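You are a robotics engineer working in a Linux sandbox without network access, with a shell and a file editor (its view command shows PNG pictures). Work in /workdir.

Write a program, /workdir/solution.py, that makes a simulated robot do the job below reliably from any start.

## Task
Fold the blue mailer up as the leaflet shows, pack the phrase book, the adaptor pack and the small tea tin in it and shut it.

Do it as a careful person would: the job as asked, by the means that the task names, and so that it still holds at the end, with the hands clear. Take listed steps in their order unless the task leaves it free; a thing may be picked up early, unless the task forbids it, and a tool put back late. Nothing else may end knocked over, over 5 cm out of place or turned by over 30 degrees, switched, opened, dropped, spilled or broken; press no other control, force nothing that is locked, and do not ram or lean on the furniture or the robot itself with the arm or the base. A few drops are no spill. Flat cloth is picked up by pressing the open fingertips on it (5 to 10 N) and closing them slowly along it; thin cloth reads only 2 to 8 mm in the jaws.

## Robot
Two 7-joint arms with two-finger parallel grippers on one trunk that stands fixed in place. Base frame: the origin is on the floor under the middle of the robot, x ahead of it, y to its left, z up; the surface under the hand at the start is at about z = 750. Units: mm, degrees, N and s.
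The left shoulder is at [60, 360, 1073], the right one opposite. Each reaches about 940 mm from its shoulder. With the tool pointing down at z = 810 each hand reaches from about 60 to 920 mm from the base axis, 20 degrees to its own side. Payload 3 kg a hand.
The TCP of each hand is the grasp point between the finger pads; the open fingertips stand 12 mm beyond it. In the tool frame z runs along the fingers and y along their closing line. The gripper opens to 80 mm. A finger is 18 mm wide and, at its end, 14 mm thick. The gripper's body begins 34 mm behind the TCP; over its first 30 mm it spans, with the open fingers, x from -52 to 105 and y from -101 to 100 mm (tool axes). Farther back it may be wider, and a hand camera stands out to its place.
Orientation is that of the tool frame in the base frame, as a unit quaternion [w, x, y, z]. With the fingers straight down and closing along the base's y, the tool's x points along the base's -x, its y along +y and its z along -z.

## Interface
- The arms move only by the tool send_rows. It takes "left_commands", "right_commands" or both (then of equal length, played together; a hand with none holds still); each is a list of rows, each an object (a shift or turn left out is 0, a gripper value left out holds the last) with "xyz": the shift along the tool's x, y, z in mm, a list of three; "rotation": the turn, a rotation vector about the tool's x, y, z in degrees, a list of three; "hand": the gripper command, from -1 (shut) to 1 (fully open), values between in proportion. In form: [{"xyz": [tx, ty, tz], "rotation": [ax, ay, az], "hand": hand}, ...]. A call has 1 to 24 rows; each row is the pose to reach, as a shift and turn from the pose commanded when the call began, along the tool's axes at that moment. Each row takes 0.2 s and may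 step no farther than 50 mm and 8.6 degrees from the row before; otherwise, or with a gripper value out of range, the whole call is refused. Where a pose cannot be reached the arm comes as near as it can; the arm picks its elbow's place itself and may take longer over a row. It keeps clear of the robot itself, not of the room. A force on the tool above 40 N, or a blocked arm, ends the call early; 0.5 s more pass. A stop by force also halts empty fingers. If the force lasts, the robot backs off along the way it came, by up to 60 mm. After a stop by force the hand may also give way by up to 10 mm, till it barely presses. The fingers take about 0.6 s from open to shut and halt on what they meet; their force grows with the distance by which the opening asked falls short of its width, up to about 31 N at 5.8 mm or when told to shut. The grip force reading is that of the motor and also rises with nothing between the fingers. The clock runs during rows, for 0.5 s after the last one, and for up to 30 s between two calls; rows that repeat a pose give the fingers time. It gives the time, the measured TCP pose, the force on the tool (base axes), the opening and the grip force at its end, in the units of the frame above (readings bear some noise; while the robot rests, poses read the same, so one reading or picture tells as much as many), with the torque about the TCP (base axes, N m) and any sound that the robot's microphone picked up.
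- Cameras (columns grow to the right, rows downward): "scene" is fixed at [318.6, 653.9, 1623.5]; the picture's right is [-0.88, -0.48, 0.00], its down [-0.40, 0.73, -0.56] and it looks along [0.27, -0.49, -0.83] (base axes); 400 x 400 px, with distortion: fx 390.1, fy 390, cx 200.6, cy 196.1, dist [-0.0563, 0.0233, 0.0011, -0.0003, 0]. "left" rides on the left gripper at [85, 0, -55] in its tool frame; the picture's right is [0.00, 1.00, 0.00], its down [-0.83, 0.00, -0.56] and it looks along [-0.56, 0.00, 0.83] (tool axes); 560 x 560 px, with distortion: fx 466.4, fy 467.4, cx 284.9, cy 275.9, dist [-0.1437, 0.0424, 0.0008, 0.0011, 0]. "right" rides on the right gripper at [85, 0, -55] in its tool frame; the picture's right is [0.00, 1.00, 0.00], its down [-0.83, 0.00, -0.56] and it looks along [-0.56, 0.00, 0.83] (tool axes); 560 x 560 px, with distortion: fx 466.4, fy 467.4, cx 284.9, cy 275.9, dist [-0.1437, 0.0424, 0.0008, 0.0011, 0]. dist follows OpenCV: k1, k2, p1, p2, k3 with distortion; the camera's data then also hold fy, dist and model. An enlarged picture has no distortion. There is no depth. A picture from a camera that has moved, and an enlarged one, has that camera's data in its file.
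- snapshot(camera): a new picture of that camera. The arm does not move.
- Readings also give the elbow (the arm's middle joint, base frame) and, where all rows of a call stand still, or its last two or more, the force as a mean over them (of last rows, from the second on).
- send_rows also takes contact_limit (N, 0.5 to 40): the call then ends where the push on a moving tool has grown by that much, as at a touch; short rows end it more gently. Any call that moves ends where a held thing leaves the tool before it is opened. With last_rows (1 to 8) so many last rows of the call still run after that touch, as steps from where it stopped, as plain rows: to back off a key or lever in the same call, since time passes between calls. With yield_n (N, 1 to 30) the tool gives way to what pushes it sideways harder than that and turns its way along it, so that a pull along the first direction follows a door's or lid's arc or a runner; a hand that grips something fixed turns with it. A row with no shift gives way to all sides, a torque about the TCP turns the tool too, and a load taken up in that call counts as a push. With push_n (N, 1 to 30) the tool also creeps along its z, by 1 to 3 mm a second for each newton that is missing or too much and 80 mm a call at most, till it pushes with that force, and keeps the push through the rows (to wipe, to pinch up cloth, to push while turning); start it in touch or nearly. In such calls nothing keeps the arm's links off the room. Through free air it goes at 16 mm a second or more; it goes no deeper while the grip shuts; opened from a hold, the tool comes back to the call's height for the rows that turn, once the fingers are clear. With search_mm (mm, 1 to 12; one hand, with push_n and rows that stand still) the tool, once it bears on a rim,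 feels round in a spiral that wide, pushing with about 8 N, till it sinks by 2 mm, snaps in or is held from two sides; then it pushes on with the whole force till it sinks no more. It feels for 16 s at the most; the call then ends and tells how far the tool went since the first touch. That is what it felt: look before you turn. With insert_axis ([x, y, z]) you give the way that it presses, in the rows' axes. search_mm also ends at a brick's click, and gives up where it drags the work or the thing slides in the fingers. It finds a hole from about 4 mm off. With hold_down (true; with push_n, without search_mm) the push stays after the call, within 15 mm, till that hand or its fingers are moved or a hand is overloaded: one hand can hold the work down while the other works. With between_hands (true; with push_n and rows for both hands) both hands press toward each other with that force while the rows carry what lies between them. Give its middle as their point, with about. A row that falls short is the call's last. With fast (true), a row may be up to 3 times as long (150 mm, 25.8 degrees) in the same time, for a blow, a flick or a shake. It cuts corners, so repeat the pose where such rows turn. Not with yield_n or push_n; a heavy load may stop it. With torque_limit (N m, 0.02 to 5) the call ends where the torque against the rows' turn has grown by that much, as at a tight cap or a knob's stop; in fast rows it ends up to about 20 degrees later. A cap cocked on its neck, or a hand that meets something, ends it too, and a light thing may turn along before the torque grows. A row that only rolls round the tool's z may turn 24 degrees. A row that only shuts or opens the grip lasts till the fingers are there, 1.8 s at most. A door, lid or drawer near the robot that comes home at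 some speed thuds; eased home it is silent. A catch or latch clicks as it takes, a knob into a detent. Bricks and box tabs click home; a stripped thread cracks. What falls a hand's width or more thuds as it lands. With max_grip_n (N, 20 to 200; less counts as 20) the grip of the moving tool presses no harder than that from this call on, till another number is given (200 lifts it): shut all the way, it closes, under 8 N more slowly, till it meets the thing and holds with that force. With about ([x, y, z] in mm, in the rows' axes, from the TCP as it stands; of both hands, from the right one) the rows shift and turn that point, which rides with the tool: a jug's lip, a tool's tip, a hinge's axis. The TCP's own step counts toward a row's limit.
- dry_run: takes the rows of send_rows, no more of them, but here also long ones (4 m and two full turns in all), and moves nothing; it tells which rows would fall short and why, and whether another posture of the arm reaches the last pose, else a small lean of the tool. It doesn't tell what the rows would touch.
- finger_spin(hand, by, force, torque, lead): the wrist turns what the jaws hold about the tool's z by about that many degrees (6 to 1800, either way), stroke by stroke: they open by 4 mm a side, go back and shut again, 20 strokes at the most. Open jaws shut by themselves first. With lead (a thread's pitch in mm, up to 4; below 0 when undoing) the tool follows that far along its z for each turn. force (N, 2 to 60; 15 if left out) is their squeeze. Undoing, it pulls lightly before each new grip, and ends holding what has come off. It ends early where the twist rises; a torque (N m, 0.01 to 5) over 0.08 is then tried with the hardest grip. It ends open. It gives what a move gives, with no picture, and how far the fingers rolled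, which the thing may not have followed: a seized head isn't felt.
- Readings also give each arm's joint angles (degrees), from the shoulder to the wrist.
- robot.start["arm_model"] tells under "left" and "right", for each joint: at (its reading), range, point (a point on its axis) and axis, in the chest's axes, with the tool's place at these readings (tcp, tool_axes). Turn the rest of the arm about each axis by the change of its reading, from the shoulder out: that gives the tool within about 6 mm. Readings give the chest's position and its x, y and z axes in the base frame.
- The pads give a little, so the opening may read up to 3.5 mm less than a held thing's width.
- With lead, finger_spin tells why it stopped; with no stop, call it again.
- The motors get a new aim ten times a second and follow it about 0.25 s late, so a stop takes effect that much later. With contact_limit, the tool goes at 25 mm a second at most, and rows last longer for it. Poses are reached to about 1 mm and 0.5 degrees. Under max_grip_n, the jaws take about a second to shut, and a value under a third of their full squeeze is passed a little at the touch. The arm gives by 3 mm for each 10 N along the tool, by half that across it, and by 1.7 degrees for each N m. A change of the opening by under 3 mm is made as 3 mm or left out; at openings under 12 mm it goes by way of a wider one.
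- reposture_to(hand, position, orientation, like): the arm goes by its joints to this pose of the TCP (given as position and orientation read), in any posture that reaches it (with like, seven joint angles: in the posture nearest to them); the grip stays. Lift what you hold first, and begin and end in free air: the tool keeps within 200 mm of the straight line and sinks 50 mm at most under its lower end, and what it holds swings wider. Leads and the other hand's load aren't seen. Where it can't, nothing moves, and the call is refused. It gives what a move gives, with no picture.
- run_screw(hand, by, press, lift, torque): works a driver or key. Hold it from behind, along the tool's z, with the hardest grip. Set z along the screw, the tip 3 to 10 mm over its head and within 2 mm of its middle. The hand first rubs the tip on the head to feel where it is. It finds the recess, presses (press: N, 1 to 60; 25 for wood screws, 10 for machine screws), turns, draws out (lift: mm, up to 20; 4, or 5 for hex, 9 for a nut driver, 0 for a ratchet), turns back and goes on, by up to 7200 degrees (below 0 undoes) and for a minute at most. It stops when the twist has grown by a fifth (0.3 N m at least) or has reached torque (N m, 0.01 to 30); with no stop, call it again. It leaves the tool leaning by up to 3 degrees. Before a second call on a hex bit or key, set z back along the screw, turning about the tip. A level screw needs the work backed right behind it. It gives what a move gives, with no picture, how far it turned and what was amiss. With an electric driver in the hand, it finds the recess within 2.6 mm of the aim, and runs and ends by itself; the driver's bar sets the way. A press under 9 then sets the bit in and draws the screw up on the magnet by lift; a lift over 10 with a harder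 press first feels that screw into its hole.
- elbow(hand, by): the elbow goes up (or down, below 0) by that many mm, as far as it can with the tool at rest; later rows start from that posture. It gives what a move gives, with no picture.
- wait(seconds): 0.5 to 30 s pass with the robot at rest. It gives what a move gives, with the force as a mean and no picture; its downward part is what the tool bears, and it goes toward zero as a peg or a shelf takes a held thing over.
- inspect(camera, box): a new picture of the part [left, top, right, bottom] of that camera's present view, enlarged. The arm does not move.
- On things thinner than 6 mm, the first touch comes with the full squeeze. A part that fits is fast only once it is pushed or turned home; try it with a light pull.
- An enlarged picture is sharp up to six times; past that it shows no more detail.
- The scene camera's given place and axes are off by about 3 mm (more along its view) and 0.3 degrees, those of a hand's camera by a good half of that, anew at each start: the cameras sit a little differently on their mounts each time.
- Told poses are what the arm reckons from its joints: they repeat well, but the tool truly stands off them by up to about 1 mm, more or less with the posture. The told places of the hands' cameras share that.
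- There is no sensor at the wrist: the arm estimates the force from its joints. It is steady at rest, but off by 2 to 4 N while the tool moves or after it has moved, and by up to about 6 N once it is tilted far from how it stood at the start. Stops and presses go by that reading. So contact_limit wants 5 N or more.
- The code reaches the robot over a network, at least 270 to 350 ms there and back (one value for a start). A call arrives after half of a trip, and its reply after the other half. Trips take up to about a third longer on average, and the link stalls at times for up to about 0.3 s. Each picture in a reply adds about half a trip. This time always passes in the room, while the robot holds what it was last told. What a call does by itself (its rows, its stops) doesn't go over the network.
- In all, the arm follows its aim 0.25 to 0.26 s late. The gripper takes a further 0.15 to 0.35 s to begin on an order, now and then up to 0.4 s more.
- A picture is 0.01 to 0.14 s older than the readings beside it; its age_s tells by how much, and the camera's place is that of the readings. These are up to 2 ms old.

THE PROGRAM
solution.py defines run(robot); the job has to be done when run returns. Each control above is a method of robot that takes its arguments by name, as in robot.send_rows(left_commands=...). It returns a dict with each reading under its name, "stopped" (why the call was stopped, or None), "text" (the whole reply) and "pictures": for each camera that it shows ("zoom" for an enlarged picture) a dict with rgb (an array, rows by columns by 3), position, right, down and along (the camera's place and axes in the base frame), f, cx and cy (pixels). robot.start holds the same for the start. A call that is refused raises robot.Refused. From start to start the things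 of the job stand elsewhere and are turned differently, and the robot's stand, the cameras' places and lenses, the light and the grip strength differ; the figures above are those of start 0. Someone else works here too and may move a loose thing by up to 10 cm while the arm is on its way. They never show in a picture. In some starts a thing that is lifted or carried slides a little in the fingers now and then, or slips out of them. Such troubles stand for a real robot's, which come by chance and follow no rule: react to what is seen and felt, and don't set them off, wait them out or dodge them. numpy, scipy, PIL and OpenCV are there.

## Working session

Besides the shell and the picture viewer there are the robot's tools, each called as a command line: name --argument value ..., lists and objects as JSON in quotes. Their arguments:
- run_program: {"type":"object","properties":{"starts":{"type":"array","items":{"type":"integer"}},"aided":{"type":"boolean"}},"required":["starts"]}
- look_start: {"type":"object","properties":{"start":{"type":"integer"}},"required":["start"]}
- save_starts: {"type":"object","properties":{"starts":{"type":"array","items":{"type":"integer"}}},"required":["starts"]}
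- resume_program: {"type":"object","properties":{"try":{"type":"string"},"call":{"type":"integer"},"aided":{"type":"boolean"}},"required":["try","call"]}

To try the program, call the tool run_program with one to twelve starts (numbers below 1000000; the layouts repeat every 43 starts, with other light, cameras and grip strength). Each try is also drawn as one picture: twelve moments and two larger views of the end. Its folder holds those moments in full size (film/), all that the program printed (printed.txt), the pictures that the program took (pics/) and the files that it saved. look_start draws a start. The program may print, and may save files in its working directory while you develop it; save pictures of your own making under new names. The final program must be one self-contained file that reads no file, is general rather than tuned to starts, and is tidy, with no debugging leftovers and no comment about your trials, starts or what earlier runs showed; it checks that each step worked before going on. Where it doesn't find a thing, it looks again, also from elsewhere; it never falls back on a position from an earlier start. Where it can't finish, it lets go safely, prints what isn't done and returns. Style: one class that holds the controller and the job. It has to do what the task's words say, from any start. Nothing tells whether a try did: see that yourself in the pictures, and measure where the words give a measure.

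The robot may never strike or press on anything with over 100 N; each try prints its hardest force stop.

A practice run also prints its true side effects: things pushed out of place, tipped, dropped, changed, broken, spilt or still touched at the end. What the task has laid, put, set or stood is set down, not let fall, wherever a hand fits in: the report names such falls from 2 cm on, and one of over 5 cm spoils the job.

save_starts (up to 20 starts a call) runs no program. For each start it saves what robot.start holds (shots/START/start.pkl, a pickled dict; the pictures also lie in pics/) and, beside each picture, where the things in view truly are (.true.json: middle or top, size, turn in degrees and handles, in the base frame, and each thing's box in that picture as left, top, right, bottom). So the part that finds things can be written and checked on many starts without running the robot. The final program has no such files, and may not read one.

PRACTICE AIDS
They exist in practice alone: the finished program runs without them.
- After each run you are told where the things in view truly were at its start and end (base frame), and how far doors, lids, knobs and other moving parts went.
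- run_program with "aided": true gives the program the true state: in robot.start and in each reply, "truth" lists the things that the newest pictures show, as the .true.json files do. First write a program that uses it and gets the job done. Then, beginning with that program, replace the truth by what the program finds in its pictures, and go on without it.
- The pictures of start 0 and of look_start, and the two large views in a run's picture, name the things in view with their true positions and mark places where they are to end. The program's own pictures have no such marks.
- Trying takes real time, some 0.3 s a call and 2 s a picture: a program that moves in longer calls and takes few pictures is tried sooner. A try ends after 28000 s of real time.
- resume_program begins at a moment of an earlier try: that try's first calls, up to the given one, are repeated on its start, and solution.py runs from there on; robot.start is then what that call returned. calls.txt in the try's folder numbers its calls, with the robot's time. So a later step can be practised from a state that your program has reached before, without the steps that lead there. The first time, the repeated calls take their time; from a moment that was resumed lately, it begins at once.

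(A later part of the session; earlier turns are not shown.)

```bash
cd /workdir; cat > tmp/lib.py <<'EOF'
import numpy as np, pickle
from scipy.spatial.transform import Rotation as Rot
from PIL import Image

def quat(q): return Rot.from_quat([q[1],q[2],q[3],q[0]]).as_matrix()
DOWN=np.diag([-1.,1,-1])
def rz(a): return Rot.from_euler('z',a,degrees=True).as_matrix()
def ry(a): return Rot.from_euler('y',a,degrees=True).as_matrix()
def rx(a): return Rot.from_euler('x',a,degrees=True).as_matrix()
def rv(R): return Rot.from_matrix(R).as_rotvec(degrees=True)
def vr(v): return Rot.from_rotvec(v,degrees=True).as_matrix()
A=lambda *a: np.array(a,float)
sin=lambda a: np.sin(np.radians(a))
cos=lambda a: np.cos(np.radians(a))
class C:
    def __init__(s,robot):
        s.r=robot; s.last=robot.start; s.T={}
        s.P={}; s.sync('left'); s.sync('right'); s.n=0; s.only=None
        s.truth(robot.start)
    def sync(s,h):
        s.P[h]=(np.array(s.last[h+'_position']),quat(s.last[h+'_orientation']),s.last[h+'_width'])
    def truth(s,r=None):
        for t in (r or s.last).get('truth') or []: s.T[t['name'].replace('blue mailer ','')]=t
        if 'blue mailer' in s.T:
            m=s.T['blue mailer']; s.o=A(m['centre'][0],m['centre'][1],750); s.M=rz(m['yaw'])
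    def path(s,h,way,step=40,rstep=8):
        p0,R0,w0=s.P[h]; out=[]
        for q in way:
            p,R=np.array(q[0],float),q[1]; w=q[2] if len(q)>2 and q[2] is not None else None; v=rv(R0.T@R)
            n=int(max(1,np.ceil(np.linalg.norm(p-p0)/step),np.ceil(np.linalg.norm(v)/rstep)))
            out+=[(p0+(p-p0)*i/n,R0@vr(v*i/n),None if w is None else w0+(w-w0)*i/n) for i in range(1,n+1)]
            p0,R0,w0=p,R,w0 if w is None else w
        return out
    def go(s,h,*way,w=None,step=40,rstep=8,tag='',**kw):
        poses=s.path(h,way,step,rstep)
        while poses:
            ch,poses=poses[:24],poses[24:]
            pa,Ra,wa=s.P[h]; rows=[]
            for q,Q,v in ch:
                r=dict(xyz=list(Ra.T@(q-pa)),rotation=list(rv(Ra.T@Q)))
                v=w if w is not None else v
                if v is not None: r['hand']=float(np.clip(v/40-1,-1,1)); wa=v
                rows.append(r)
            s.last=s.r.send_rows(**{h+'_commands':rows},**kw)
            s.P[h]=(ch[-1][0],ch[-1][1],wa)
            if s.last['stopped']:
                print('STOP',s.last['stopped'][:260]); s.sync(h); break
        if tag or s.last['stopped'] or 'short' in s.last['text']: s.rep(h,tag)
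        return s.last
    def grip(s,h,w,tag='',n=1,**kw):
        return s.go(h,*[s.P[h][:2]]*n,w=w,tag=tag,**kw)
    def rep(s,h,tag=''):
        L=s.last; f=lambda v:','.join('%.1f'%x for x in v); g=lambda v:','.join('%.0f'%x for x in v)
        o='right' if h=='left' else 'left'
        p=np.array(L[h+'_position']); R=quat(L[h+'_orientation'])
        e=p-s.P[h][0]
        T={t['name'].replace('blue mailer ',''):t for t in L.get('truth') or []}
        m=T.get('blue mailer'); oF=s.M.T@np.array(L[o+'_wrist_force'])
        print(f"{tag} {h[0]}",'e',g(s.M.T@e),'r',g(s.M.T@rv(R@s.P[h][1].T)),'F',g(s.M.T@np.array(L[h+'_wrist_force'])),'w%.1f g%.0f'%(L[h+'_width'],L[h+'_grasp_force']),*(('oF',g(oF)) if np.linalg.norm(oF)>3 else ()),*[l[:150] for l in L['text'].split('\n') if 'sound' in l or 'short' in l or 'heard' in l],
          '|',*((g(s.M.T@(np.array(m['centre'])-s.o)),'%.0f'%m['yaw'],m['tilt']) if m else ()),' '.join(f"{''.join(w[0] for w in k.split())}={t['now']:.0f}" for k,t in sorted(T.items()) if abs(t.get('now',0))>1.5 and (s.only is None or ''.join(w[0] for w in k.split()) in s.only)))
    def press(s,h,n,rows=3,hold=True):
        s.last=s.r.send_rows(**{h+'_commands':[{}]*rows},push_n=n,hold_down=hold); s.sync(h); s.rep(h,'press')
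    def wait(s,h,t=.5,tag='wait'):
        s.last=s.r.wait(seconds=t); s.rep(h,tag)
    def keep(s,name,pic):
        Image.fromarray(pic['rgb']).save(name+'.png'); pickle.dump(pic,open(name+'.pkl','wb'))
    def snap(s,cam,name=None):
        r=s.r.snapshot(camera=cam); s.truth(r); s.last=r
        if name: s.keep(name,r['pictures'][cam])
        return r
    def over(s,h,name=None,y=40):
        R=s.tool(-90)@ry(-34).T
        R=ry(34)@DOWN
        s.go(h,(s.W(0,y,380)+A(60,0,0),R),w=80)
        r=s.snap(h,name); print('seen',len(r['truth']))
    def W(s,x,y,z): return s.o+s.M@A(x,y,z)
    def tool(s,cam,lean=0,side=0):
        """orientation in mailer frame: cam = azimuth of camera side; lean>0 leans toward the camera"""
        return s.M@rz(cam)@ry(lean)@rx(side)@np.diag([1.,-1,-1])
    def at(s,x,y,z,R,pt=(0,0,12),w=None):
        return (s.W(x,y,z)-R@A(*pt),R,w)
    def ang(s,n):
        for t in s.last.get('truth') or []:
            if t['name']=='blue mailer '+n: return t['now']
EOF
cat > tmp/e.py <<'EOF'
def run(robot):
    c=C(robot); h='left'
    c.over(h,'o1')
    X=-35
    def pose(a,s_,w,N,zc=2.9):
        # B pad corner on the edge's arc, A outer corner on the floor
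        ez=1+57*sin(a); th=np.degrees(np.arcsin((ez-zc)/(w+14.5)))
        R=c.tool(180,0,th+N*.075)
        p,R,_=c.at(X,-56.5-57*cos(a)+s_,ez-N/2.1+N*.06,R,(0,-w/2,12))
        return p,R,w
    for N in (12,20):
        c.truth()
        p,R,w=pose(0,-4,80,0)
        c.go(h,(p+A(0,0,60),R),(p+A(0,0,4),R),w=80)
        c.go(h,pose(0,-4,80,N),step=3,tag='press')
        c.go(h,*[pose(0,-4+2*i,80-3*i,N) for i in (1,1,2,2,2)],tag='close')
        w=74
        for a0 in (0,16,32):
            way=[]
            for k in range(4):
                way.append(pose(a0+4*k+4,0,w-3-3*(k//2),N))
            w-=6
            c.go(h,*way,tag='a%d'%(a0+16))
        if c.ang('front wall')>30: break
        p,R,w=c.P[h]; c.go(h,(p+A(0,0,30),R),w=80,tag='fail')
    else: return
    # keep the tilt, shut the jaws about finger A
    p,R,w=c.P[h]; a=p+R@A(0,w/2,12)
    for w in (46,36,28,22):
        c.go(h,(a-R@A(0,w/2,12),R,w),step=1.5,tag='w%d'%w)
        if c.ang('front wall')>80: break
    c.go(h,(a-R@A(0,30,12),R,60),step=4,tag='open')
    c.wait(h,3)
    p,R,w=c.P[h]; c.go(h,(p+A(0,0,70),R),w=80,tag='up')
    c.truth()
    for top in (90,100,110,120,128):
        a=c.ang('front wall'); c.truth()
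        def wall(a,r=36,w=None): return c.at(X,-56.5-r*cos(a),1.4+r*sin(a),c.tool(180,0,a-90),w=w)
        a=max(a,55)
        c.go(h,wall(a,75),wall(a),w=30)
        c.grip(h,0,max_grip_n=20)
        c.go(h,*[wall(b) for b in np.linspace(a,top,10)],tag='to%d'%top)
        c.grip(h,70,'rel')
        c.go(h,wall(top,85),tag='out')
    c.wait(h,20)
    c.snap('scene','end')
EOF
cat tmp/lib.py tmp/e.py > solution.py
```

```text
(no output)
```

run_program --starts '[27]' --aided true

```text
start 27: the program ran to its end; ended at 33 s after 16 calls; force stops 1, the hardest at 82 N; side effects: none; picture: runs/019_start27/film.png
truly, at the start (base frame, mm): blue mailer middle [538.0, -7.0, 751.0], turned -91.0 degrees; phrase book middle [520.0, -345.0, 762.0], turned 121.0 degrees; blue mailer inside top [542.0, -7.0, 753.0], turned -91.0 degrees; adaptor pack middle [604.0, -299.0, 763.0], turned 114.0 degrees; small tea tin middle [676.0, -260.0, 762.0], turned 118.0 degrees; gift tray middle [589.0, -308.0, 754.0], turned 118.0 degrees; blue mailer right inner wall middle [533.0, -194.0, 751.0], turned to 0.0 degrees (shut 90.0, open 0.0); blue mailer left outer wall middle [541.0, 115.0, 751.0], turned to -0.0 degrees (shut 90.0, open 0.0); blue mailer right wall top middle [534.0, -162.0, 751.0], turned to 0.0 degrees (shut 90.0, open 0.0); blue mailer left back ear middle [625.0, 105.0, 751.0], turned to 0.0 degrees (shut 90.0, open 0.0); blue mailer left wall top middle [541.0, 147.0, 751.0], turned to 0.0 degrees (shut 90.0, open 0.0); blue mailer left inner wall middle [542.0, 179.0, 751.0], turned to 0.0 degrees (shut 90.0, open 0.0); blue mailer right front ear middle [451.0, -120.0, 751.0], turned to -0.0 degrees (shut 90.0, open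 0.0); blue mailer left front ear middle [456.0, 110.0, 751.0], turned to -0.0 degrees (shut 90.0, open 0.0); blue mailer right outer wall middle [535.0, -130.0, 751.0], turned to -0.0 degrees (shut 90.0, open 0.0); blue mailer back wall middle [623.0, -10.0, 751.0], turned to -0.0 degrees (shut 90.0, open 0.0)
truly, at the end (base frame, mm): blue mailer middle [508.0, -22.0, 752.0], turned -89.0 degrees; phrase book middle [520.0, -345.0, 762.0], turned 121.0 degrees; blue mailer inside top [512.0, -22.0, 753.0], turned -89.0 degrees; adaptor pack middle [604.0, -299.0, 763.0], turned 114.0 degrees; small tea tin middle [676.0, -260.0, 762.0], turned 118.0 degrees; blue mailer front wall middle [423.0, -23.0, 752.0], turned to 1.3 degrees (shut 90.0, open 0.0); blue mailer left front ear middle [422.0, 92.0, 753.0], turned to 1.2 degrees (shut 90.0, open 0.0); blue mailer left outer wall middle [506.0, 101.0, 752.0], turned to 0.3 degrees (shut 90.0, open 0.0); blue mailer left wall top middle [506.0, 133.0, 752.0], turned to -0.0 degrees (shut 90.0, open 0.0); blue mailer right front ear middle [425.0, -138.0, 752.0], turned to 0.1 degrees (shut 90.0, open 0.0); blue mailer back wall middle [594.0, -20.0, 752.0], turned to -0.0 degrees (shut 90.0, open 0.0); blue mailer left inner wall middle [505.0, 165.0, 752.0], turned to -0.0 degrees (shut 90.0, open 0.0); blue mailer left back ear middle [590.0, 94.0, 752.0], turned to 0.2 degrees (shut 90.0, open 0.0); blue mailer right outer wall middle [510.0, -144.0, 752.0], turned to 0.0 degrees (shut 90.0, open 0.0); blue mailer right wall top middle [510.0, -177.0, 752.0], turned to 0.0 degrees (shut 90.0, open 0.0); blue mailer right back ear middle [594.0, -135.0, 752.0], turned to 0.0 degrees (shut 90.0, open 0.0)
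truly, parts that move: blue mailer right inner wall turns from 90 (shut) to 0 (open) degrees: 0 at the start, 0 to 0 on the way, 0 at the end; blue mailer left outer wall turns from 90 (shut) to 0 (open) degrees: -0 at the start, -0 to 0.5 on the way, 0.3 at the end; blue mailer right wall top turns from 90 (shut) to 0 (open) degrees: 0 at the start, 0 to 0 on the way, 0 at the end; blue mailer left back ear turns from 90 (shut) to 0 (open) degrees: 0 at the start, 0 to 0.2 on the way, 0.2 at the end; blue mailer left wall top turns from 90 (shut) to 0 (open) degrees: 0 at the start, 0 to 0 on the way, -0 at the end; blue mailer left inner wall turns from 90 (shut) to 0 (open) degrees: 0 at the start, 0 to 0 on the way, -0 at the end; blue mailer right front ear turns from 90 (shut) to 0 (open) degrees: -0 at the start, -0 to 0.1 on the way, 0.1 at the end; blue mailer left front ear turns from 90 (shut) to 0 (open) degrees: -0 at the start, -0 to 1.3 on the way, 1.2 at the end
 l e -20,-11,-11 r 6,0,0 F -2,1,-0 w80.0 g0 left hand out of reach, approached as far as the arm can: row 5 (row 5: the arm is stretched; short by 25.0 mm and 6.0 degrees) | 0,0,1 -91 0 
seen 16
STOP stopped in row 15 (left hand): the force on the tool passed its limit at 82 N (the readings are from after the stop); the commanded pose is now the measured one
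 l e 0,0,0 r 0,0,0 F -3,-0,5 w80.0 g0 | -2,-1,2 -90 0 
press l e -1,3,6 r -0,-0,-0 F -8,5,18 w79.4 g0 | 14,-20,2 -89 0 
close l e 0,1,6 r -0,0,-0 F -7,-2,19 w74.4 g0 | 15,-19,2 -89 0 
a16 l e 0,3,4 r 2,-0,0 F -2,1,10 w67.8 g0 | 15,-22,1 -89 0 
a32 l e -0,3,4 r 2,-0,0 F -1,3,11 w62.0 g0 | 15,-25,1 -89 0 
a48 l e -0,3,3 r 1,-0,0 F -2,0,14 w55.0 g0 | 15,-28,1 -89 0 
fail l e -0,-0,-1 r 0,0,0 F -2,1,0 w80.0 g0 | 15,-29,2 -89 0 
press l e 0,1,9 r 2,-0,0 F -7,-6,23 w79.0 g0 | 1,1,1 -89 0 
close l e 1,1,9 r 2,-0,0 F -8,-7,24 w77.6 g11 | 1,1,1 -89 0 
a16 l e 1,4,7 r 2,-0,0 F -1,-2,18 w67.0 g0 | 1,6,1 -89 0 
a32 l e 1,5,7 r 2,-0,0 F -1,5,16 w62.0 g0 | 1,5,1 -89 0 
a48 l e 1,5,7 r 2,0,0 F 0,5,18 w54.8 g0 | 1,1,1 -89 0 
fail l e -0,0,-0 r 0,0,0 F -1,1,1 w79.6 g0 | 1,-1,2 -89 0
```

```bash
cd /workdir; python3 - <<'EOF'
s=open('tmp/lib.py').read()
s=s.replace("""print('STOP',s.last['stopped'][:260]); s.sync(h); break
""","""print('STOP',s.last['stopped'][:100]); s.sync(h); break
            if 'short by' in s.last['text'] or 'out of reach' in s.last['text']: s.sync(h); break
""")
s=s.replace("s.go(h,(s.W(0,y,380)+A(60,0,0),R),w=80)","s.go(h,(s.W(0,y,340)+A(20,0,0),R),w=80)")
s=s.replace("""    def W(s,x,y,z)""","""    def pt(s,h,pt):
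        L=s.last; m=[t for t in L['truth'] if t['name']=='blue mailer'][0]
        return np.round(rz(m['yaw']).T@(np.array(L[h+'_position'])+quat(L[h+'_orientation'])@A(*pt)-A(m['centre'][0],m['centre'][1],750)),1)
    def W(s,x,y,z)""")
open('tmp/lib.py','w').write(s)
EOF
cat > tmp/e.py <<'EOF'
def run(robot):
    c=C(robot); h='left'
    c.over(h,'o1')
    X=-35
    def pose(a,s_,w,N,zc=2.9,ez0=1):
        ez=ez0+57*sin(a); th=np.degrees(np.arcsin((ez-zc)/(w+14.5)))
        R=c.tool(180,0,th+N*.085)
        p,R,_=c.at(X,-56.5-57*cos(a)+s_,ez-N/2.4+N*.06,R,(0,-w/2,12))
        return p,R,w
    def show(t):
        L=c.last; w=L[h+'_width']
        print(t,'B',c.pt(h,(0,-w/2,12))[1:],'A',c.pt(h,(0,w/2,12))[1:],c.pt(h,(0,w/2+14.5,12))[2],'w',w,'g',L[h+'_grasp_force'],'F',np.round(c.M.T@L[h+'_wrist_force']),'Mx %.2f'%(c.M.T@L[h+'_moment'])[0],'fw',c.ang('front wall'))
    for N in (12,20):
        c.truth()
        p,R,w=pose(0,-3,80,0)
        c.go(h,(p+A(0,0,60),R),(p+A(0,0,20),R),w=80)
        c.go(h,(p+A(0,0,4),R),step=8)
        c.go(h,pose(0,-3,80,N),step=3); show('press')
        for i,w in enumerate((77,74,71)):
            c.go(h,*[pose(0,min(0,-1.5+1.5*i),w,N)]*2,w=w); show('close')
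        for a in (1,2,3,4,6,8,12,16,22):
            c.go(h,pose(a,0,w,N)); show('a%d'%a)
            if a>=6 and c.ang('front wall')<1: break
        p,R,w=c.P[h]; c.go(h,(p+A(0,0,30),R),w=80)
EOF
cat tmp/lib.py tmp/e.py > solution.py
```

```text
(no output)
```

run_program --starts '[27]' --aided true

```text
start 27: the program ran to its end; ended at 46 s after 33 calls; force stops 0; side effects: none; picture: runs/020_start27/film.png
truly, at the start (base frame, mm): blue mailer middle [538.0, -7.0, 751.0], turned -91.0 degrees; phrase book middle [520.0, -345.0, 762.0], turned 121.0 degrees; blue mailer inside top [542.0, -7.0, 753.0], turned -91.0 degrees; adaptor pack middle [604.0, -299.0, 763.0], turned 114.0 degrees; small tea tin middle [676.0, -260.0, 762.0], turned 118.0 degrees; gift tray middle [589.0, -308.0, 754.0], turned 118.0 degrees; blue mailer right inner wall middle [533.0, -194.0, 751.0], turned to 0.0 degrees (shut 90.0, open 0.0); blue mailer left outer wall middle [541.0, 115.0, 751.0], turned to -0.0 degrees (shut 90.0, open 0.0); blue mailer right wall top middle [534.0, -162.0, 751.0], turned to 0.0 degrees (shut 90.0, open 0.0); blue mailer left back ear middle [625.0, 105.0, 751.0], turned to 0.0 degrees (shut 90.0, open 0.0); blue mailer left wall top middle [541.0, 147.0, 751.0], turned to 0.0 degrees (shut 90.0, open 0.0); blue mailer left inner wall middle [542.0, 179.0, 751.0], turned to 0.0 degrees (shut 90.0, open 0.0); blue mailer right front ear middle [451.0, -120.0, 751.0], turned to -0.0 degrees (shut 90.0, open 0.0); blue mailer left front ear middle [456.0, 110.0, 751.0], turned to -0.0 degrees (shut 90.0, open 0.0); blue mailer right outer wall middle [535.0, -130.0, 751.0], turned to -0.0 degrees (shut 90.0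, open 0.0); blue mailer back wall middle [623.0, -10.0, 751.0], turned to -0.0 degrees (shut 90.0, open 0.0)
truly, at the end (base frame, mm): blue mailer middle [544.0, -8.0, 752.0], turned -91.0 degrees; phrase book middle [520.0, -345.0, 762.0], turned 121.0 degrees; blue mailer inside top [548.0, -9.0, 753.0], turned -91.0 degrees; adaptor pack middle [604.0, -299.0, 763.0], turned 114.0 degrees; small tea tin middle [676.0, -260.0, 762.0], turned 118.0 degrees; blue mailer front wall middle [459.0, -6.0, 752.0], turned to 0.0 degrees (shut 90.0, open 0.0); blue mailer left front ear middle [463.0, 108.0, 752.0], turned to 0.0 degrees (shut 90.0, open 0.0); blue mailer left outer wall middle [548.0, 114.0, 752.0], turned to 0.0 degrees (shut 90.0, open 0.0); blue mailer left wall top middle [548.0, 146.0, 752.0], turned to -0.0 degrees (shut 90.0, open 0.0); blue mailer right front ear middle [457.0, -121.0, 752.0], turned to 0.0 degrees (shut 90.0, open 0.0); blue mailer back wall middle [630.0, -11.0, 752.0], turned to 0.0 degrees (shut 90.0, open 0.0); blue mailer left inner wall middle [549.0, 178.0, 752.0], turned to -0.0 degrees (shut 90.0, open 0.0); blue mailer right outer wall middle [541.0, -131.0, 752.0], turned to 0.0 degrees (shut 90.0, open 0.0); blue mailer left back ear middle [632.0, 104.0, 752.0], turned to 0.1 degrees (shut 90.0, open 0.0); blue mailer right wall top middle [540.0, -163.0, 752.0], turned to -0.0 degrees (shut 90.0, open 0.0); blue mailer right back ear middle [626.0, -125.0, 752.0], turned to 0.0 degrees (shut 90.0, open 0.0)
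truly, parts that move: blue mailer right inner wall turns from 90 (shut) to 0 (open) degrees: 0 at the start, 0 to 0 on the way, 0 at the end; blue mailer left outer wall turns from 90 (shut) to 0 (open) degrees: -0 at the start, -0 to 0.1 on the way, 0 at the end; blue mailer right wall top turns from 90 (shut) to 0 (open) degrees: 0 at the start, 0 to 0 on the way, -0 at the end; blue mailer left back ear turns from 90 (shut) to 0 (open) degrees: 0 at the start, 0 to 0.1 on the way, 0.1 at the end; blue mailer left wall top turns from 90 (shut) to 0 (open) degrees: 0 at the start, 0 to 0 on the way, -0 at the end; blue mailer left inner wall turns from 90 (shut) to 0 (open) degrees: 0 at the start, 0 to 0 on the way, -0 at the end; blue mailer right front ear turns from 90 (shut) to 0 (open) degrees: -0 at the start, -0 to -0 on the way, 0 at the end; blue mailer left front ear turns from 90 (shut) to 0 (open) degrees: -0 at the start, -0 to -0 on the way, 0 at the end
seen 16
press B [-115.    1.] A [-35.4   2.4] 2.6 w 79.6 g 0.0 F [-4. -3. 12.] Mx 0.42 fw 0.0
close B [-115.     0.9] A [-35.4   2.3] 2.5 w 79.6 g 0.2 F [-4. -3. 11.] Mx 0.41 fw 0.0
close B [-116.     0.9] A [-43.    2.3] 2.5 w 73.0 g 0.0 F [-3. -2. 11.] Mx 0.39 fw 0.2
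close B [-114.8    1.2] A [-42.8   2.4] 2.6 w 72.0 g 5.6 F [-4.  1. 11.] Mx 0.40 fw 0.1
a1 B [-114.     1.5] A [-42.8   2.5] 2.6 w 71.2 g 3.6 F [-3. -0. 12.] Mx 0.48 fw 0.4
a2 B [-114.     2.4] A [-42.8   2.4] 2.4 w 71.2 g 2.8 F [-3.  2.  9.] Mx 0.40 fw 1.2
a3 B [-115.2    3.6] A [-44.4   2.6] 2.4 w 70.8 g 1.9 F [-2.  0.  8.] Mx 0.41 fw 1.3
a4 B [-113.7    4.4] A [-43.5   2.6] 2.2 w 70.2 g 0.5 F [0. 1. 8.] Mx 0.48 fw 1.2
a6 B [-113.5    6.2] A [-43.4   2.7] 2.0 w 70.2 g 0.0 F [-1.  0.  8.] Mx 0.34 fw 1.2
a8 B [-113.1    8.3] A [-43.3   3. ] 1.9 w 70.0 g 0.0 F [-0.  1.  8.] Mx 0.27 fw 1.2
a12 B [-112.5   12.1] A [-43.5   3.5] 1.7 w 69.6 g 0.0 F [-1. -2.  9.] Mx 0.39 fw 1.2
a16 B [-111.7   15.7] A [-43.3   4.2] 1.9 w 69.4 g 0.0 F [-2. -3.  8.] Mx 0.55 fw 1.2
a22 B [-111.4   21.2] A [-43.8   5.3] 1.9 w 69.4 g 0.1 F [-1. -4.  9.] Mx 0.56 fw 1.2
press B [-114.3    1.1] A [-34.4   2.3] 2.6 w 80.0 g 0.1 F [-3. -5. 18.] Mx 0.48 fw 0.0
close B [-114.9    1.2] A [-35.3   2.2] 2.4 w 79.6 g 8.1 F [-4. -5. 18.] Mx 0.70 fw 0.1
close B [-114.8    0.7] A [-40.6   2.3] 2.6 w 74.2 g 0.0 F [-3. -2. 15.] Mx 0.79 fw 0.1
close B [-114.5    1.1] A [-40.6   2.3] 2.5 w 74.0 g 8.2 F [-3.  3. 14.] Mx 0.66 fw 0.2
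a1 B [-114.6    1.5] A [-40.6   2.3] 2.4 w 74.0 g 7.9 F [-3.  2. 15.] Mx 0.72 fw 0.7
a2 B [-114.7    2.5] A [-40.8   2.5] 2.4 w 74.0 g 7.8 F [-3.  3. 13.] Mx 0.67 fw 1.6
a3 B [-114.8    3.5] A [-40.8   2.5] 2.3 w 74.0 g 7.8 F [-2.  3. 14.] Mx 0.68 fw 2.5
a4 B [-114.7    4.2] A [-40.7   2.6] 2.2 w 74.0 g 7.4 F [-4.  3. 13.] Mx 0.67 fw 3.3
a6 B [-114.5    6. ] A [-40.8   2.6] 2.0 w 73.8 g 7.4 F [-1.  4. 12.] Mx 0.50 fw 5.0
a8 B [-113.7    7.7] A [-40.3   2.5] 1.5 w 73.6 g 6.5 F [-1.  3. 13.] Mx 0.85 fw 6.7
a12 B [-113.1   11.6] A [-40.4   3. ] 1.3 w 73.2 g 6.3 F [-4.  1. 15.] Mx 0.77 fw 10.2
a16 B [-110.8   14.8] A [-40.8   3.3] 1.0 w 71.0 g 0.0 F [-1.  1. 14.] Mx 0.74 fw 0.0
```

```bash
cd /workdir; cat > tmp/e.py <<'EOF'
def run(robot):
    c=C(robot); h='left'
    c.over(h,'o1')
    X=-35
    def pose(a,s_,w,N,zc=2.3,ez0=.8):
        ez=ez0+58*sin(a); th=np.degrees(np.arcsin((ez-zc)/(w+(12 if ez>zc else 0))))
        R=c.tool(180,0,th+N*.085)
        p,R,_=c.at(X,-56.5-58*cos(a)+s_,ez-N/2.3+N*.06,R,(0,-w/2,12))
        return p,R,w
    def show(t):
        L=c.last; w=L[h+'_width']
        print(t,'B',c.pt(h,(0,-w/2,12))[1:],'A',c.pt(h,(0,w/2,12))[1:],'w',w,'g',L[h+'_grasp_force'],'F',np.round(c.M.T@L[h+'_wrist_force']),'fw',c.ang('front wall'))
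    for N,mode in ((28,'max'),(24,'pos'),(18,'pos')):
        c.truth()
        p,R,w=pose(0,-1,80,0)
        c.go(h,(p+A(0,0,60),R),(p+A(0,0,20),R),w=80,max_grip_n=20 if mode=='max' else 200)
        c.go(h,(p+A(0,0,4),R),step=8)
        c.go(h,pose(0,-1,80,N),step=3); show('press')
        c.grip(h,0 if mode=='max' else 68,n=4); show('close')
        c.wait(h)
        for a in (3,8,14,20,26,32,40,48):
            w=c.last[h+'_width']
            c.go(h,pose(a,0,w-.5,N)[:2],rstep=2,w=None if mode=='max' else w-7); show('a%d'%a)
            if a>=6 and c.ang('front wall')<1: break
        ok=c.ang('front wall')>30
        c.grip(h,80,n=3)
        p,R,w=c.P[h]; c.go(h,(p+A(0,0,50),R),w=80,tag='up')
        if ok: break
EOF
cat tmp/lib.py tmp/e.py > solution.py
```

```text
(no output)
```

run_program --starts '[27]' --aided true

```text
start 27: the program ran to its end; ended at 57 s after 30 calls; force stops 1, the hardest at 66 N; side effects: none; picture: runs/021_start27/film.png
truly, at the start (base frame, mm): blue mailer middle [538.0, -7.0, 751.0], turned -91.0 degrees; phrase book middle [520.0, -345.0, 762.0], turned 121.0 degrees; blue mailer inside top [542.0, -7.0, 753.0], turned -91.0 degrees; adaptor pack middle [604.0, -299.0, 763.0], turned 114.0 degrees; small tea tin middle [676.0, -260.0, 762.0], turned 118.0 degrees; gift tray middle [589.0, -308.0, 754.0], turned 118.0 degrees; blue mailer right inner wall middle [533.0, -194.0, 751.0], turned to 0.0 degrees (shut 90.0, open 0.0); blue mailer left outer wall middle [541.0, 115.0, 751.0], turned to -0.0 degrees (shut 90.0, open 0.0); blue mailer right wall top middle [534.0, -162.0, 751.0], turned to 0.0 degrees (shut 90.0, open 0.0); blue mailer left back ear middle [625.0, 105.0, 751.0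], turned to 0.0 degrees (shut 90.0, open 0.0); blue mailer left wall top middle [541.0, 147.0, 751.0], turned to 0.0 degrees (shut 90.0, open 0.0); blue mailer left inner wall middle [542.0, 179.0, 751.0], turned to 0.0 degrees (shut 90.0, open 0.0); blue mailer right front ear middle [451.0, -120.0, 751.0], turned to -0.0 degrees (shut 90.0, open 0.0); blue mailer left front ear middle [456.0, 110.0, 751.0], turned to -0.0 degrees (shut 90.0, open 0.0); blue mailer right outer wall middle [535.0, -130.0, 751.0], turned to -0.0 degrees (shut 90.0, open 0.0); blue mailer back wall middle [623.0, -10.0, 751.0], turned to -0.0 degrees (shut 90.0, open 0.0)
truly, at the end (base frame, mm): blue mailer middle [560.0, -12.0, 752.0], turned -93.0 degrees; phrase book middle [520.0, -345.0, 762.0], turned 121.0 degrees; blue mailer inside top [564.0, -13.0, 753.0], turned -93.0 degrees; adaptor pack middle [605.0, -300.0, 763.0], turned 114.0 degrees; small tea tin middle [677.0, -261.0, 762.0], turned 118.0 degrees; blue mailer front wall middle [475.0, -7.0, 752.0], turned to 0.4 degrees (shut 90.0, open 0.0); blue mailer left front ear middle [483.0, 107.0, 752.0], turned to 0.1 degrees (shut 90.0, open 0.0); blue mailer left outer wall middle [567.0, 110.0, 752.0], turned to 0.0 degrees (shut 90.0, open 0.0); blue mailer right front ear middle [469.0, -122.0, 752.0], turned to 0.0 degrees (shut 90.0, open 0.0); blue mailer left wall top middle [569.0, 142.0, 752.0], turned to -0.0 degrees (shut 90.0, open 0.0); blue mailer back wall middle [646.0, -18.0, 752.0], turned to 0.0 degrees (shut 90.0, open 0.0); blue mailer left inner wall middle [571.0, 174.0, 752.0], turned to -0.0 degrees (shut 90.0, open 0.0); blue mailer right outer wall middle [553.0, -135.0, 752.0], turned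 to 0.0 degrees (shut 90.0, open 0.0); blue mailer left back ear middle [651.0, 97.0, 752.0], turned to 0.1 degrees (shut 90.0, open 0.0); blue mailer right wall top middle [551.0, -167.0, 752.0], turned to 0.0 degrees (shut 90.0, open 0.0); blue mailer right back ear middle [637.0, -132.0, 752.0], turned to 0.1 degrees (shut 90.0, open 0.0)
truly, parts that move: blue mailer right inner wall turns from 90 (shut) to 0 (open) degrees: 0 at the start, 0 to 0 on the way, 0 at the end; blue mailer left outer wall turns from 90 (shut) to 0 (open) degrees: -0 at the start, -0 to 0.2 on the way, 0 at the end; blue mailer right wall top turns from 90 (shut) to 0 (open) degrees: 0 at the start, 0 to 0 on the way, 0 at the end; blue mailer left back ear turns from 90 (shut) to 0 (open) degrees: 0 at the start, 0 to 0.1 on the way, 0.1 at the end; blue mailer left wall top turns from 90 (shut) to 0 (open) degrees: 0 at the start, 0 to 0 on the way, -0 at the end; blue mailer left inner wall turns from 90 (shut) to 0 (open) degrees: 0 at the start, 0 to 0 on the way, -0 at the end; blue mailer right front ear turns from 90 (shut) to 0 (open) degrees: -0 at the start, -0 to -0 on the way, 0 at the end; blue mailer left front ear turns from 90 (shut) to 0 (open) degrees: -0 at the start, -0 to 0.1 on the way, 0.1 at the end
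seen 16
press B [-115.1    1.1] A [-35.1   2.3] w 80.0 g 0.1 F [-7. -7. 26.] fw 0.0
close B [-114.6    1. ] A [-35.    2.2] w 79.6 g 19.5 F [-7. -7. 26.] fw 0.0
wait l e 2,2,12 r 2,0,0 F -7,-6,26 w79.6 g20 | 1,2,1 -91 0 
a3 B [-113.8    3.7] A [-40.    2.1] w 73.8 g 18.9 F [-5. -6. 25.] fw 2.4
a8 B [-113.4    8.3] A [-40.4   2.7] w 73.2 g 17.5 F [-2.  2. 23.] fw 6.8
a14 B [-74.2   8.9] A [-43.8   4. ] w 30.8 g 2.1 F [-1.  6. 14.] fw 0.3
up l e 0,0,-0 r 0,0,0 F -2,0,-1 w80.0 g0 | 2,8,2 -92 0 
press B [-115.3    1.1] A [-35.5   2.3] w 79.8 g 0.1 F [-5. -6. 21.] fw 0.6
close B [-115.     1.3] A [-47.8   2.3] w 67.2 g 0.0 F [-4. -4. 23.] fw 0.8
wait l e 1,3,11 r 2,-0,0 F -4,-4,23 w67.2 g0 | 2,9,1 -92 0 
a3 B [-111.5    3.7] A [-50.4   2.3] w 61.2 g 2.4 F [-4.  6. 19.] fw 0.1
a8 B [-105.8    7.6] A [-51.2   2.7] w 54.8 g 2.1 F [-3.  6. 16.] fw 0.1
up l e 0,-0,-0 r 0,-0,0 F -2,0,-0 w80.0 g0 | 3,6,2 -92 0 
press B [-114.8    0.9] A [-35.    2.1] w 79.8 g 0.0 F [-5. -6. 18.] fw 0.0
STOP stopped in row 1 (left hand): the force on the tool passed its limit at 66 N (the readings are from 
 l e 0,0,0 r 0,0,0 F -1,-0,-0 w73.2 g3 | 1,10,2 -93 0 
close B [-120.9    0.8] A [-47.8   2.8] w 73.2 g 2.9 F [-1. -0. -0.] fw 0.4
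wait l e 0,-0,-0 r -0,-0,-0 F -1,-1,-0 w78.8 g0 | -0,10,2 -93 0 
a3 B [-118.7    4. ] A [-47.1   2.6] w 71.6 g 0.2 F [-3. -1. 16.] fw 0.4
a8 B [-112.6    8.3] A [-47.6   2.8] w 65.2 g 1.3 F [-3.  4. 13.] fw 0.4
up l e -0,0,-1 r -0,-0,0 F -1,1,0 w79.6 g0 | -0,8,2 -93 0
```

```bash
cd /workdir
cat > tmp/e.py <<'EOF'
def run(robot):
    c=C(robot); h='right'; g='left'
    c.over(g,'o1')
    X=-20
    def show(t):
        L=c.last
        print(t,'B',c.pt(h,F)[1:],'F',np.round(c.M.T@L[h+'_wrist_force'],1),'H',c.pt(g,(0,0,12))[1:],np.round(c.M.T@L[g+'_wrist_force']),'fw',c.ang('front wall'))
    Rh=c.tool(90,22); Rl=c.tool(0,0,-1.5); F=(0,-54.5,12)
    for d in (6,9):
        c.truth()
        c.go(g,c.at(0,-10,60,Rh),c.at(0,-10,20,Rh),w=80); c.go(g,c.at(0,-10,8,Rh),step=6)
        c.press(g,22,8); c.truth()
        c.go(h,c.at(X,-122,80,Rl,F),c.at(X,-122,15,Rl,F),w=80)
        c.go(h,c.at(X,-120,.9,Rl,F),step=4); c.wait(h,tag=''); show('free')
        c.go(h,c.at(X,-114+d,.9,Rl,F),step=3); show('push')
        def arc(a,r=57.5-d): return c.at(X,-56.5-r*cos(a),.9+r*sin(a)+min(a/10,1)*1.5,Rl,F)
        a0=0
        for a in (6,12,18,24,32,40,50,60):
            c.go(h,*[arc(b) for b in np.linspace(a0,a,4)[1:]],arc(a),arc(a)); show('a%d'%a); a0=a
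            if c.ang('front wall')<1: break
        ok=c.ang('front wall')>30
        p,R,w=c.P[h]; c.go(h,(p+c.M@A(0,-12,12),R),step=4); c.go(h,(p+c.M@A(0,-60,60),R),tag='off')
        if ok: break
        c.go(g,c.at(0,-10,30,Rh))
    else: return
    c.go(g,c.at(0,-10,60,Rh),c.at(0,150,200,Rh))
    X=-35
    for top in (70,90,105,120,130):
        c.truth(); a=c.ang('front wall')
        def wall(a,r=38,w=None): return c.at(X,-56.5-r*cos(a),1.4+r*sin(a),c.tool(0,0,90-a),w=w)
        a=max(a,64)
        c.go(h,wall(a,85),w=60); c.go(h,wall(a),step=15)
        c.grip(h,0,'pinch',max_grip_n=20)
        c.go(h,*[wall(b) for b in np.linspace(a,top,10)],wall(top),wall(top),tag='to%d'%top)
        c.grip(h,60,n=3)
        c.go(h,wall(top,85),tag='out')
    c.wait(h,20)
    c.snap('scene','end')
EOF
cat tmp/lib.py tmp/e.py > solution.py
```

```text
(no output)
```

run_program --starts '[18]' --aided true

```text
start 18: the program ran to its end; ended at 42 s after 24 calls; force stops 0; side effects: none; picture: runs/022_start18/film.png
truly, at the start (base frame, mm): blue mailer middle [481.0, 73.0, 751.0], turned 8.0 degrees; phrase book middle [441.0, -316.0, 762.0], turned 159.0 degrees; blue mailer inside top [480.0, 77.0, 753.0], turned 8.0 degrees; adaptor pack middle [480.0, -229.0, 763.0], turned 152.0 degrees; small tea tin middle [514.0, -154.0, 762.0], turned 156.0 degrees; gift tray middle [473.0, -245.0, 754.0], turned 156.0 degrees; blue mailer right back ear middle [583.0, 173.0, 751.0], turned to 0.0 degrees (shut 90.0, open 0.0); blue mailer back wall middle [469.0, 158.0, 751.0], turned to -0.0 degrees (shut 90.0, open 0.0); blue mailer right outer wall middle [602.0, 90.0, 751.0], turned to -0.0 degrees (shut 90.0, open 0.0); blue mailer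 right lid wing middle [559.0, 256.0, 751.0], turned to 0.0 degrees (shut 90.0, open 0.0); blue mailer right wall top middle [634.0, 95.0, 751.0], turned to 0.0 degrees (shut 90.0, open 0.0); blue mailer lid middle [457.0, 241.0, 751.0], turned to -0.0 degrees (shut 90.0, open 0.0); blue mailer right inner wall middle [666.0, 100.0, 751.0], turned to 0.0 degrees (shut 90.0, open 0.0); blue mailer right front ear middle [607.0, 6.0, 751.0], turned to -0.0 degrees (shut 90.0, open 0.0); blue mailer front wall middle [493.0, -12.0, 751.0], turned to 0.0 degrees (shut 90.0, open 0.0); leaflet middle [818.0, 230.0, 883.0], turned -90.0 degrees
truly, at the end (base frame, mm): blue mailer middle [482.0, 72.0, 751.0], turned 8.0 degrees; phrase book middle [441.0, -316.0, 762.0], turned 159.0 degrees; blue mailer inside top [481.0, 76.0, 753.0], turned 8.0 degrees; adaptor pack middle [480.0, -229.0, 763.0], turned 152.0 degrees; small tea tin middle [514.0, -154.0, 762.0], turned 156.0 degrees; blue mailer front wall middle [494.0, -13.0, 752.0], turned to 0.0 degrees (shut 90.0, open 0.0); blue mailer back wall middle [470.0, 156.0, 751.0], turned to 0.0 degrees (shut 90.0, open 0.0); blue mailer left outer wall middle [361.0, 54.0, 752.0], turned to 0.0 degrees (shut 90.0, open 0.0); blue mailer right outer wall middle [603.0, 89.0, 752.0], turned to 0.0 degrees (shut 90.0, open 0.0); blue mailer left front ear middle [380.0, -28.0, 752.0], turned to 0.0 degrees (shut 90.0, open 0.0); blue mailer right front ear middle [608.0, 5.0, 752.0], turned to 0.0 degrees (shut 90.0, open 0.0); blue mailer left back ear middle [356.0, 138.0, 752.0], turned to 0.0 degrees (shut 90.0, open 0.0); blue mailer right back ear middle [583.0, 172.0, 752.0], turned to 0.0 degrees (shut 90.0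, open 0.0); blue mailer left wall top middle [329.0, 49.0, 752.0], turned to -0.0 degrees (shut 90.0, open 0.0); blue mailer right wall top middle [635.0, 94.0, 752.0], turned to -0.0 degrees (shut 90.0, open 0.0); blue mailer lid middle [457.0, 239.0, 751.0], turned to -0.0 degrees (shut 90.0, open 0.0)
truly, parts that move: blue mailer right back ear turns from 90 (shut) to 0 (open) degrees: 0 at the start, 0 to 0 on the way, 0 at the end; blue mailer back wall turns from 90 (shut) to 0 (open) degrees: -0 at the start, -0 to -0 on the way, 0 at the end; blue mailer right outer wall turns from 90 (shut) to 0 (open) degrees: -0 at the start, -0 to -0 on the way, 0 at the end; blue mailer right lid wing turns from 90 (shut) to 0 (open) degrees: 0 at the start, 0 to 0 on the way, 0 at the end; blue mailer right wall top turns from 90 (shut) to 0 (open) degrees: 0 at the start, 0 to 0 on the way, -0 at the end; blue mailer lid turns from 90 (shut) to 0 (open) degrees: -0 at the start, -0 to -0 on the way, -0 at the end; blue mailer right inner wall turns from 90 (shut) to 0 (open) degrees: 0 at the start, 0 to 0 on the way, 0 at the end; blue mailer right front ear turns from 90 (shut) to 0 (open) degrees: -0 at the start, -0 to -0 on the way, 0 at the end
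,22 w80.1 g0 | 1,-1,1 8 0 
 r e 0,0,0 r 0,0,0 F 1,-0,-1 w80.1 g0 oF -4,4,22 right hand out of reach, approached as far as the arm can: row 19 (row 19: joint 7 at its end (1 is at the shoulder); short by 13.0 mm and 8.0 degrees | 0,0,1 8 0 
 r e 0,0,0 r 0,0,0 F 1,0,-1 w80.1 g0 oF -4,4,22 right hand out of reach, approached as far as the arm can: row 2 (row 2: joint 2, 7 at its end (1 is at the shoulder); short by 5.0 mm and 2.0 degrees | 0,0,1 8 0 
 r e 0,0,0 r 0,0,0 F 1,0,-1 w80.1 g0 oF -4,4,21 | 0,0,1 8 0 
free B [-166.5  114.7] F [ 0.9  0.3 -0.7] H [-10.3   6.4] [-4.  4. 21.] fw 0.0
 r e 0,0,0 r 0,0,0 F 1,-0,-0 w80.1 g0 oF -4,4,21 right hand out of reach, approached as far as the arm can: row 2 (row 2: joint 2, 7 at its end (1 is at the shoulder); short by 4.0 mm and 1.0 degrees | 0,0,1 8 0 
push B [-167.2  111.7] F [ 0.9 -0.2 -0.2] H [-10.3   6.4] [-4.  4. 21.] fw 0.0
 r e 0,0,0 r 0,0,0 F 1,0,-0 w80.1 g0 oF -4,4,21 right hand out of reach, approached as far as the arm can: row 1 (row 1: joint 2, 7 at its end (1 is at the shoulder); short by 29.0 mm and 8.0 degree | 0,0,1 8 0 
a6 B [-168.2  111.2] F [ 1.1  0.  -0.2] H [-10.3   6.4] [-4.  4. 21.] fw 0.0
off r e -1,-0,-1 r 0,-0,0 F 1,-1,0 w80.1 g0 oF -4,4,21 | 0,0,1 8 0 
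press l e 0,0,0 r 0,0,0 F -5,4,22 w79.7 g0 | 0,0,1 8 0 
 r e 0,0,0 r 0,0,0 F 1,0,-1 w80.1 g0 oF -5,4,21 right hand out of reach, approached as far as the arm can: row 1 (row 1: joint 2, 7 at its end (1 is at the shoulder); short by 8.0 mm and 2.0 degrees | 0,0,1 8 0 
 r e 0,0,0 r 0,0,0 F 0,0,0 w80.1 g0 oF -5,4,22 right hand out of reach, approached as far as the arm can: row 2 (row 2: joint 2, 7 at its end (1 is at the shoulder); short by 5.0 mm and 1.0 degrees | 0,0,1 8 0 
 r e -0,-0,0 r 0,0,0 F 0,0,0 w80.1 g0 oF -5,4,22 | 0,0,1 8 0 
free B [-206.6  149.3] F [0.3 0.5 0. ] H [-12.5   6.4] [-5.  4. 22.] fw 0.0
 r e 0,0,0 r 0,0,0 F 0,1,0 w80.1 g0 oF -5,4,22 right hand out of reach, approached as far as the arm can: row 2 (row 2: joint 2, 7 at its end (1 is at the shoulder); short by 4.0 mm and 1.0 degrees | 0,0,1 8 0 
push B [-206.7  148.1] F [0.1 0.6 0. ] H [-12.5   6.4] [-5.  4. 22.] fw 0.0
 r e 0,0,0 r 0,0,0 F 0,1,-0 w80.1 g0 oF -5,4,22 right hand out of reach, approached as far as the arm can: row 1 (row 1: joint 2, 7 at its end (1 is at the shoulder); short by 34.0 mm and 5.0 degree | 0,0,1 8 0 
a6 B [-206.1  146.8] F [ 0.2  0.6 -0.2] H [-12.5   6.4] [-5.  4. 22.] fw 0.0
off r e 1,0,0 r -0,0,-0 F 1,-2,0 w80.1 g0 oF -5,4,22 | 0,0,1 8 0
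```

```bash
cd /workdir; python3 - <<'EOF'
import pickle,json
s=pickle.load(open('shots/18/start.pkl','rb'))
for h in ('left','right'):
    m=s['arm_model'][h]
    print(h, {k:(v if k!='joints' else None) for k,v in m.items()})
    for j in m['joints']: print(j)
print(s['text'][:1500])
EOF
head -c 1200 runs/022_start18/printed.txt
```

```text
left {'at': [18.16, -3.95, 4.66, 123.44, 0.36, 60.48, 22.62], 'range': [[-164.0, 164.0], [-99.0, 99.0], [-164.0, 164.0], [6.0, 174.0], [-164.0, 164.0], [-33.0, 179.0], [-209.0, 119.0]], 'point': [[60.0, 360.0, 0.0], [60.0, 360.0, 0.0], [39.3, 366.8, 315.2], [115.2, 334.8, 320.9], [460.9, 190.1, 203.6], [460.9, 190.1, 203.6], [542.2, 156.2, 96.7]], 'axis': [[0.0, 0.0, -1.0], [0.3117, 0.9502, 0.0], [0.0655, -0.0215, -0.9976], [0.3877, 0.9218, 0.0056], [-0.8033, 0.3349, 0.4924], [0.3849, 0.923, 0.0002], [-0.0003, -0.0001, 1.0]], 'slides': [False, False, False, False, False, False, False], 'tcp': [542.2, 156.3, -3.3], 'tool_axes': [[-1.0, 0.0004, -0.0003], [0.0004, 1.0, 0.0001], [0.0003, 0.0001, -1.0]]}
seen 16
press l e 0,0,0 r 0,0,0 F -4,5,22 w80.1 g0 | 1,-1,1 8 0 
 r e 0,0,0 r 0,0,0 F 1,-0,-1 w80.1 g0 oF -4,4,22 right hand out of reach, approached as far as the arm can: row 19 (row 19: joint 7 at its end (1 is at the shoulder); short by 13.0 mm and 8.0 degrees | 0,0,1 8 0 
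 r e 0,0,0 r 0,0,0 F 1,0,-1 w80.1 g0 oF -4,4,22 right hand out of reach, approached as far as the arm can: row 2 (row 2: joint 2, 7 at its end (1 is at the shoulder); short by 5.0 mm and 2.0 degrees | 0,0,1 8 0 
 r e 0,0,0 r 0,0,0 F 1,0,-1 w80.1 g0 oF -4,4,21 | 0,0,1 8 0 
free B [-166.5  114.7] F [ 0.9  0.3 -0.7] H [-10.3   6.4] [-4.  4. 21.] fw 0.0
 r e 0,0,0 r 0,0,0 F 1,-0,-0 w80.1 g0 oF -4,4,21 right hand out of reach, approached as far as the arm can: row 2 (row 2: joint 2, 7 at its end (1 is at the shoulder); short by 4.0 mm and 1.0 degrees | 0,0,1 8 0 
push B [-167.2  111.7] F [ 0.9 -0.2 -0.2] H [-10.3   6.4] [-4.  4. 21.] fw 0.0
 r e 0,0,0 r 0,0,0 F 1,0,-0 w80.1 g0 oF -4,4,21 right hand out of reach, approached as far as the arm can: row 1 (row 1: joint 2, 7 at its end (1 is at the shoulder); short by 29.0 mm and 8.0 degree | 0,0,1 8 0 
a6 B [-168.2  111.2] F [ 1.1  0.  -0.2] H [-10.3   6.4] [-4.  4. 2Traceback (most recent call last):
  File "<stdin>", line 6, in <module>
KeyError: 'joints'
```

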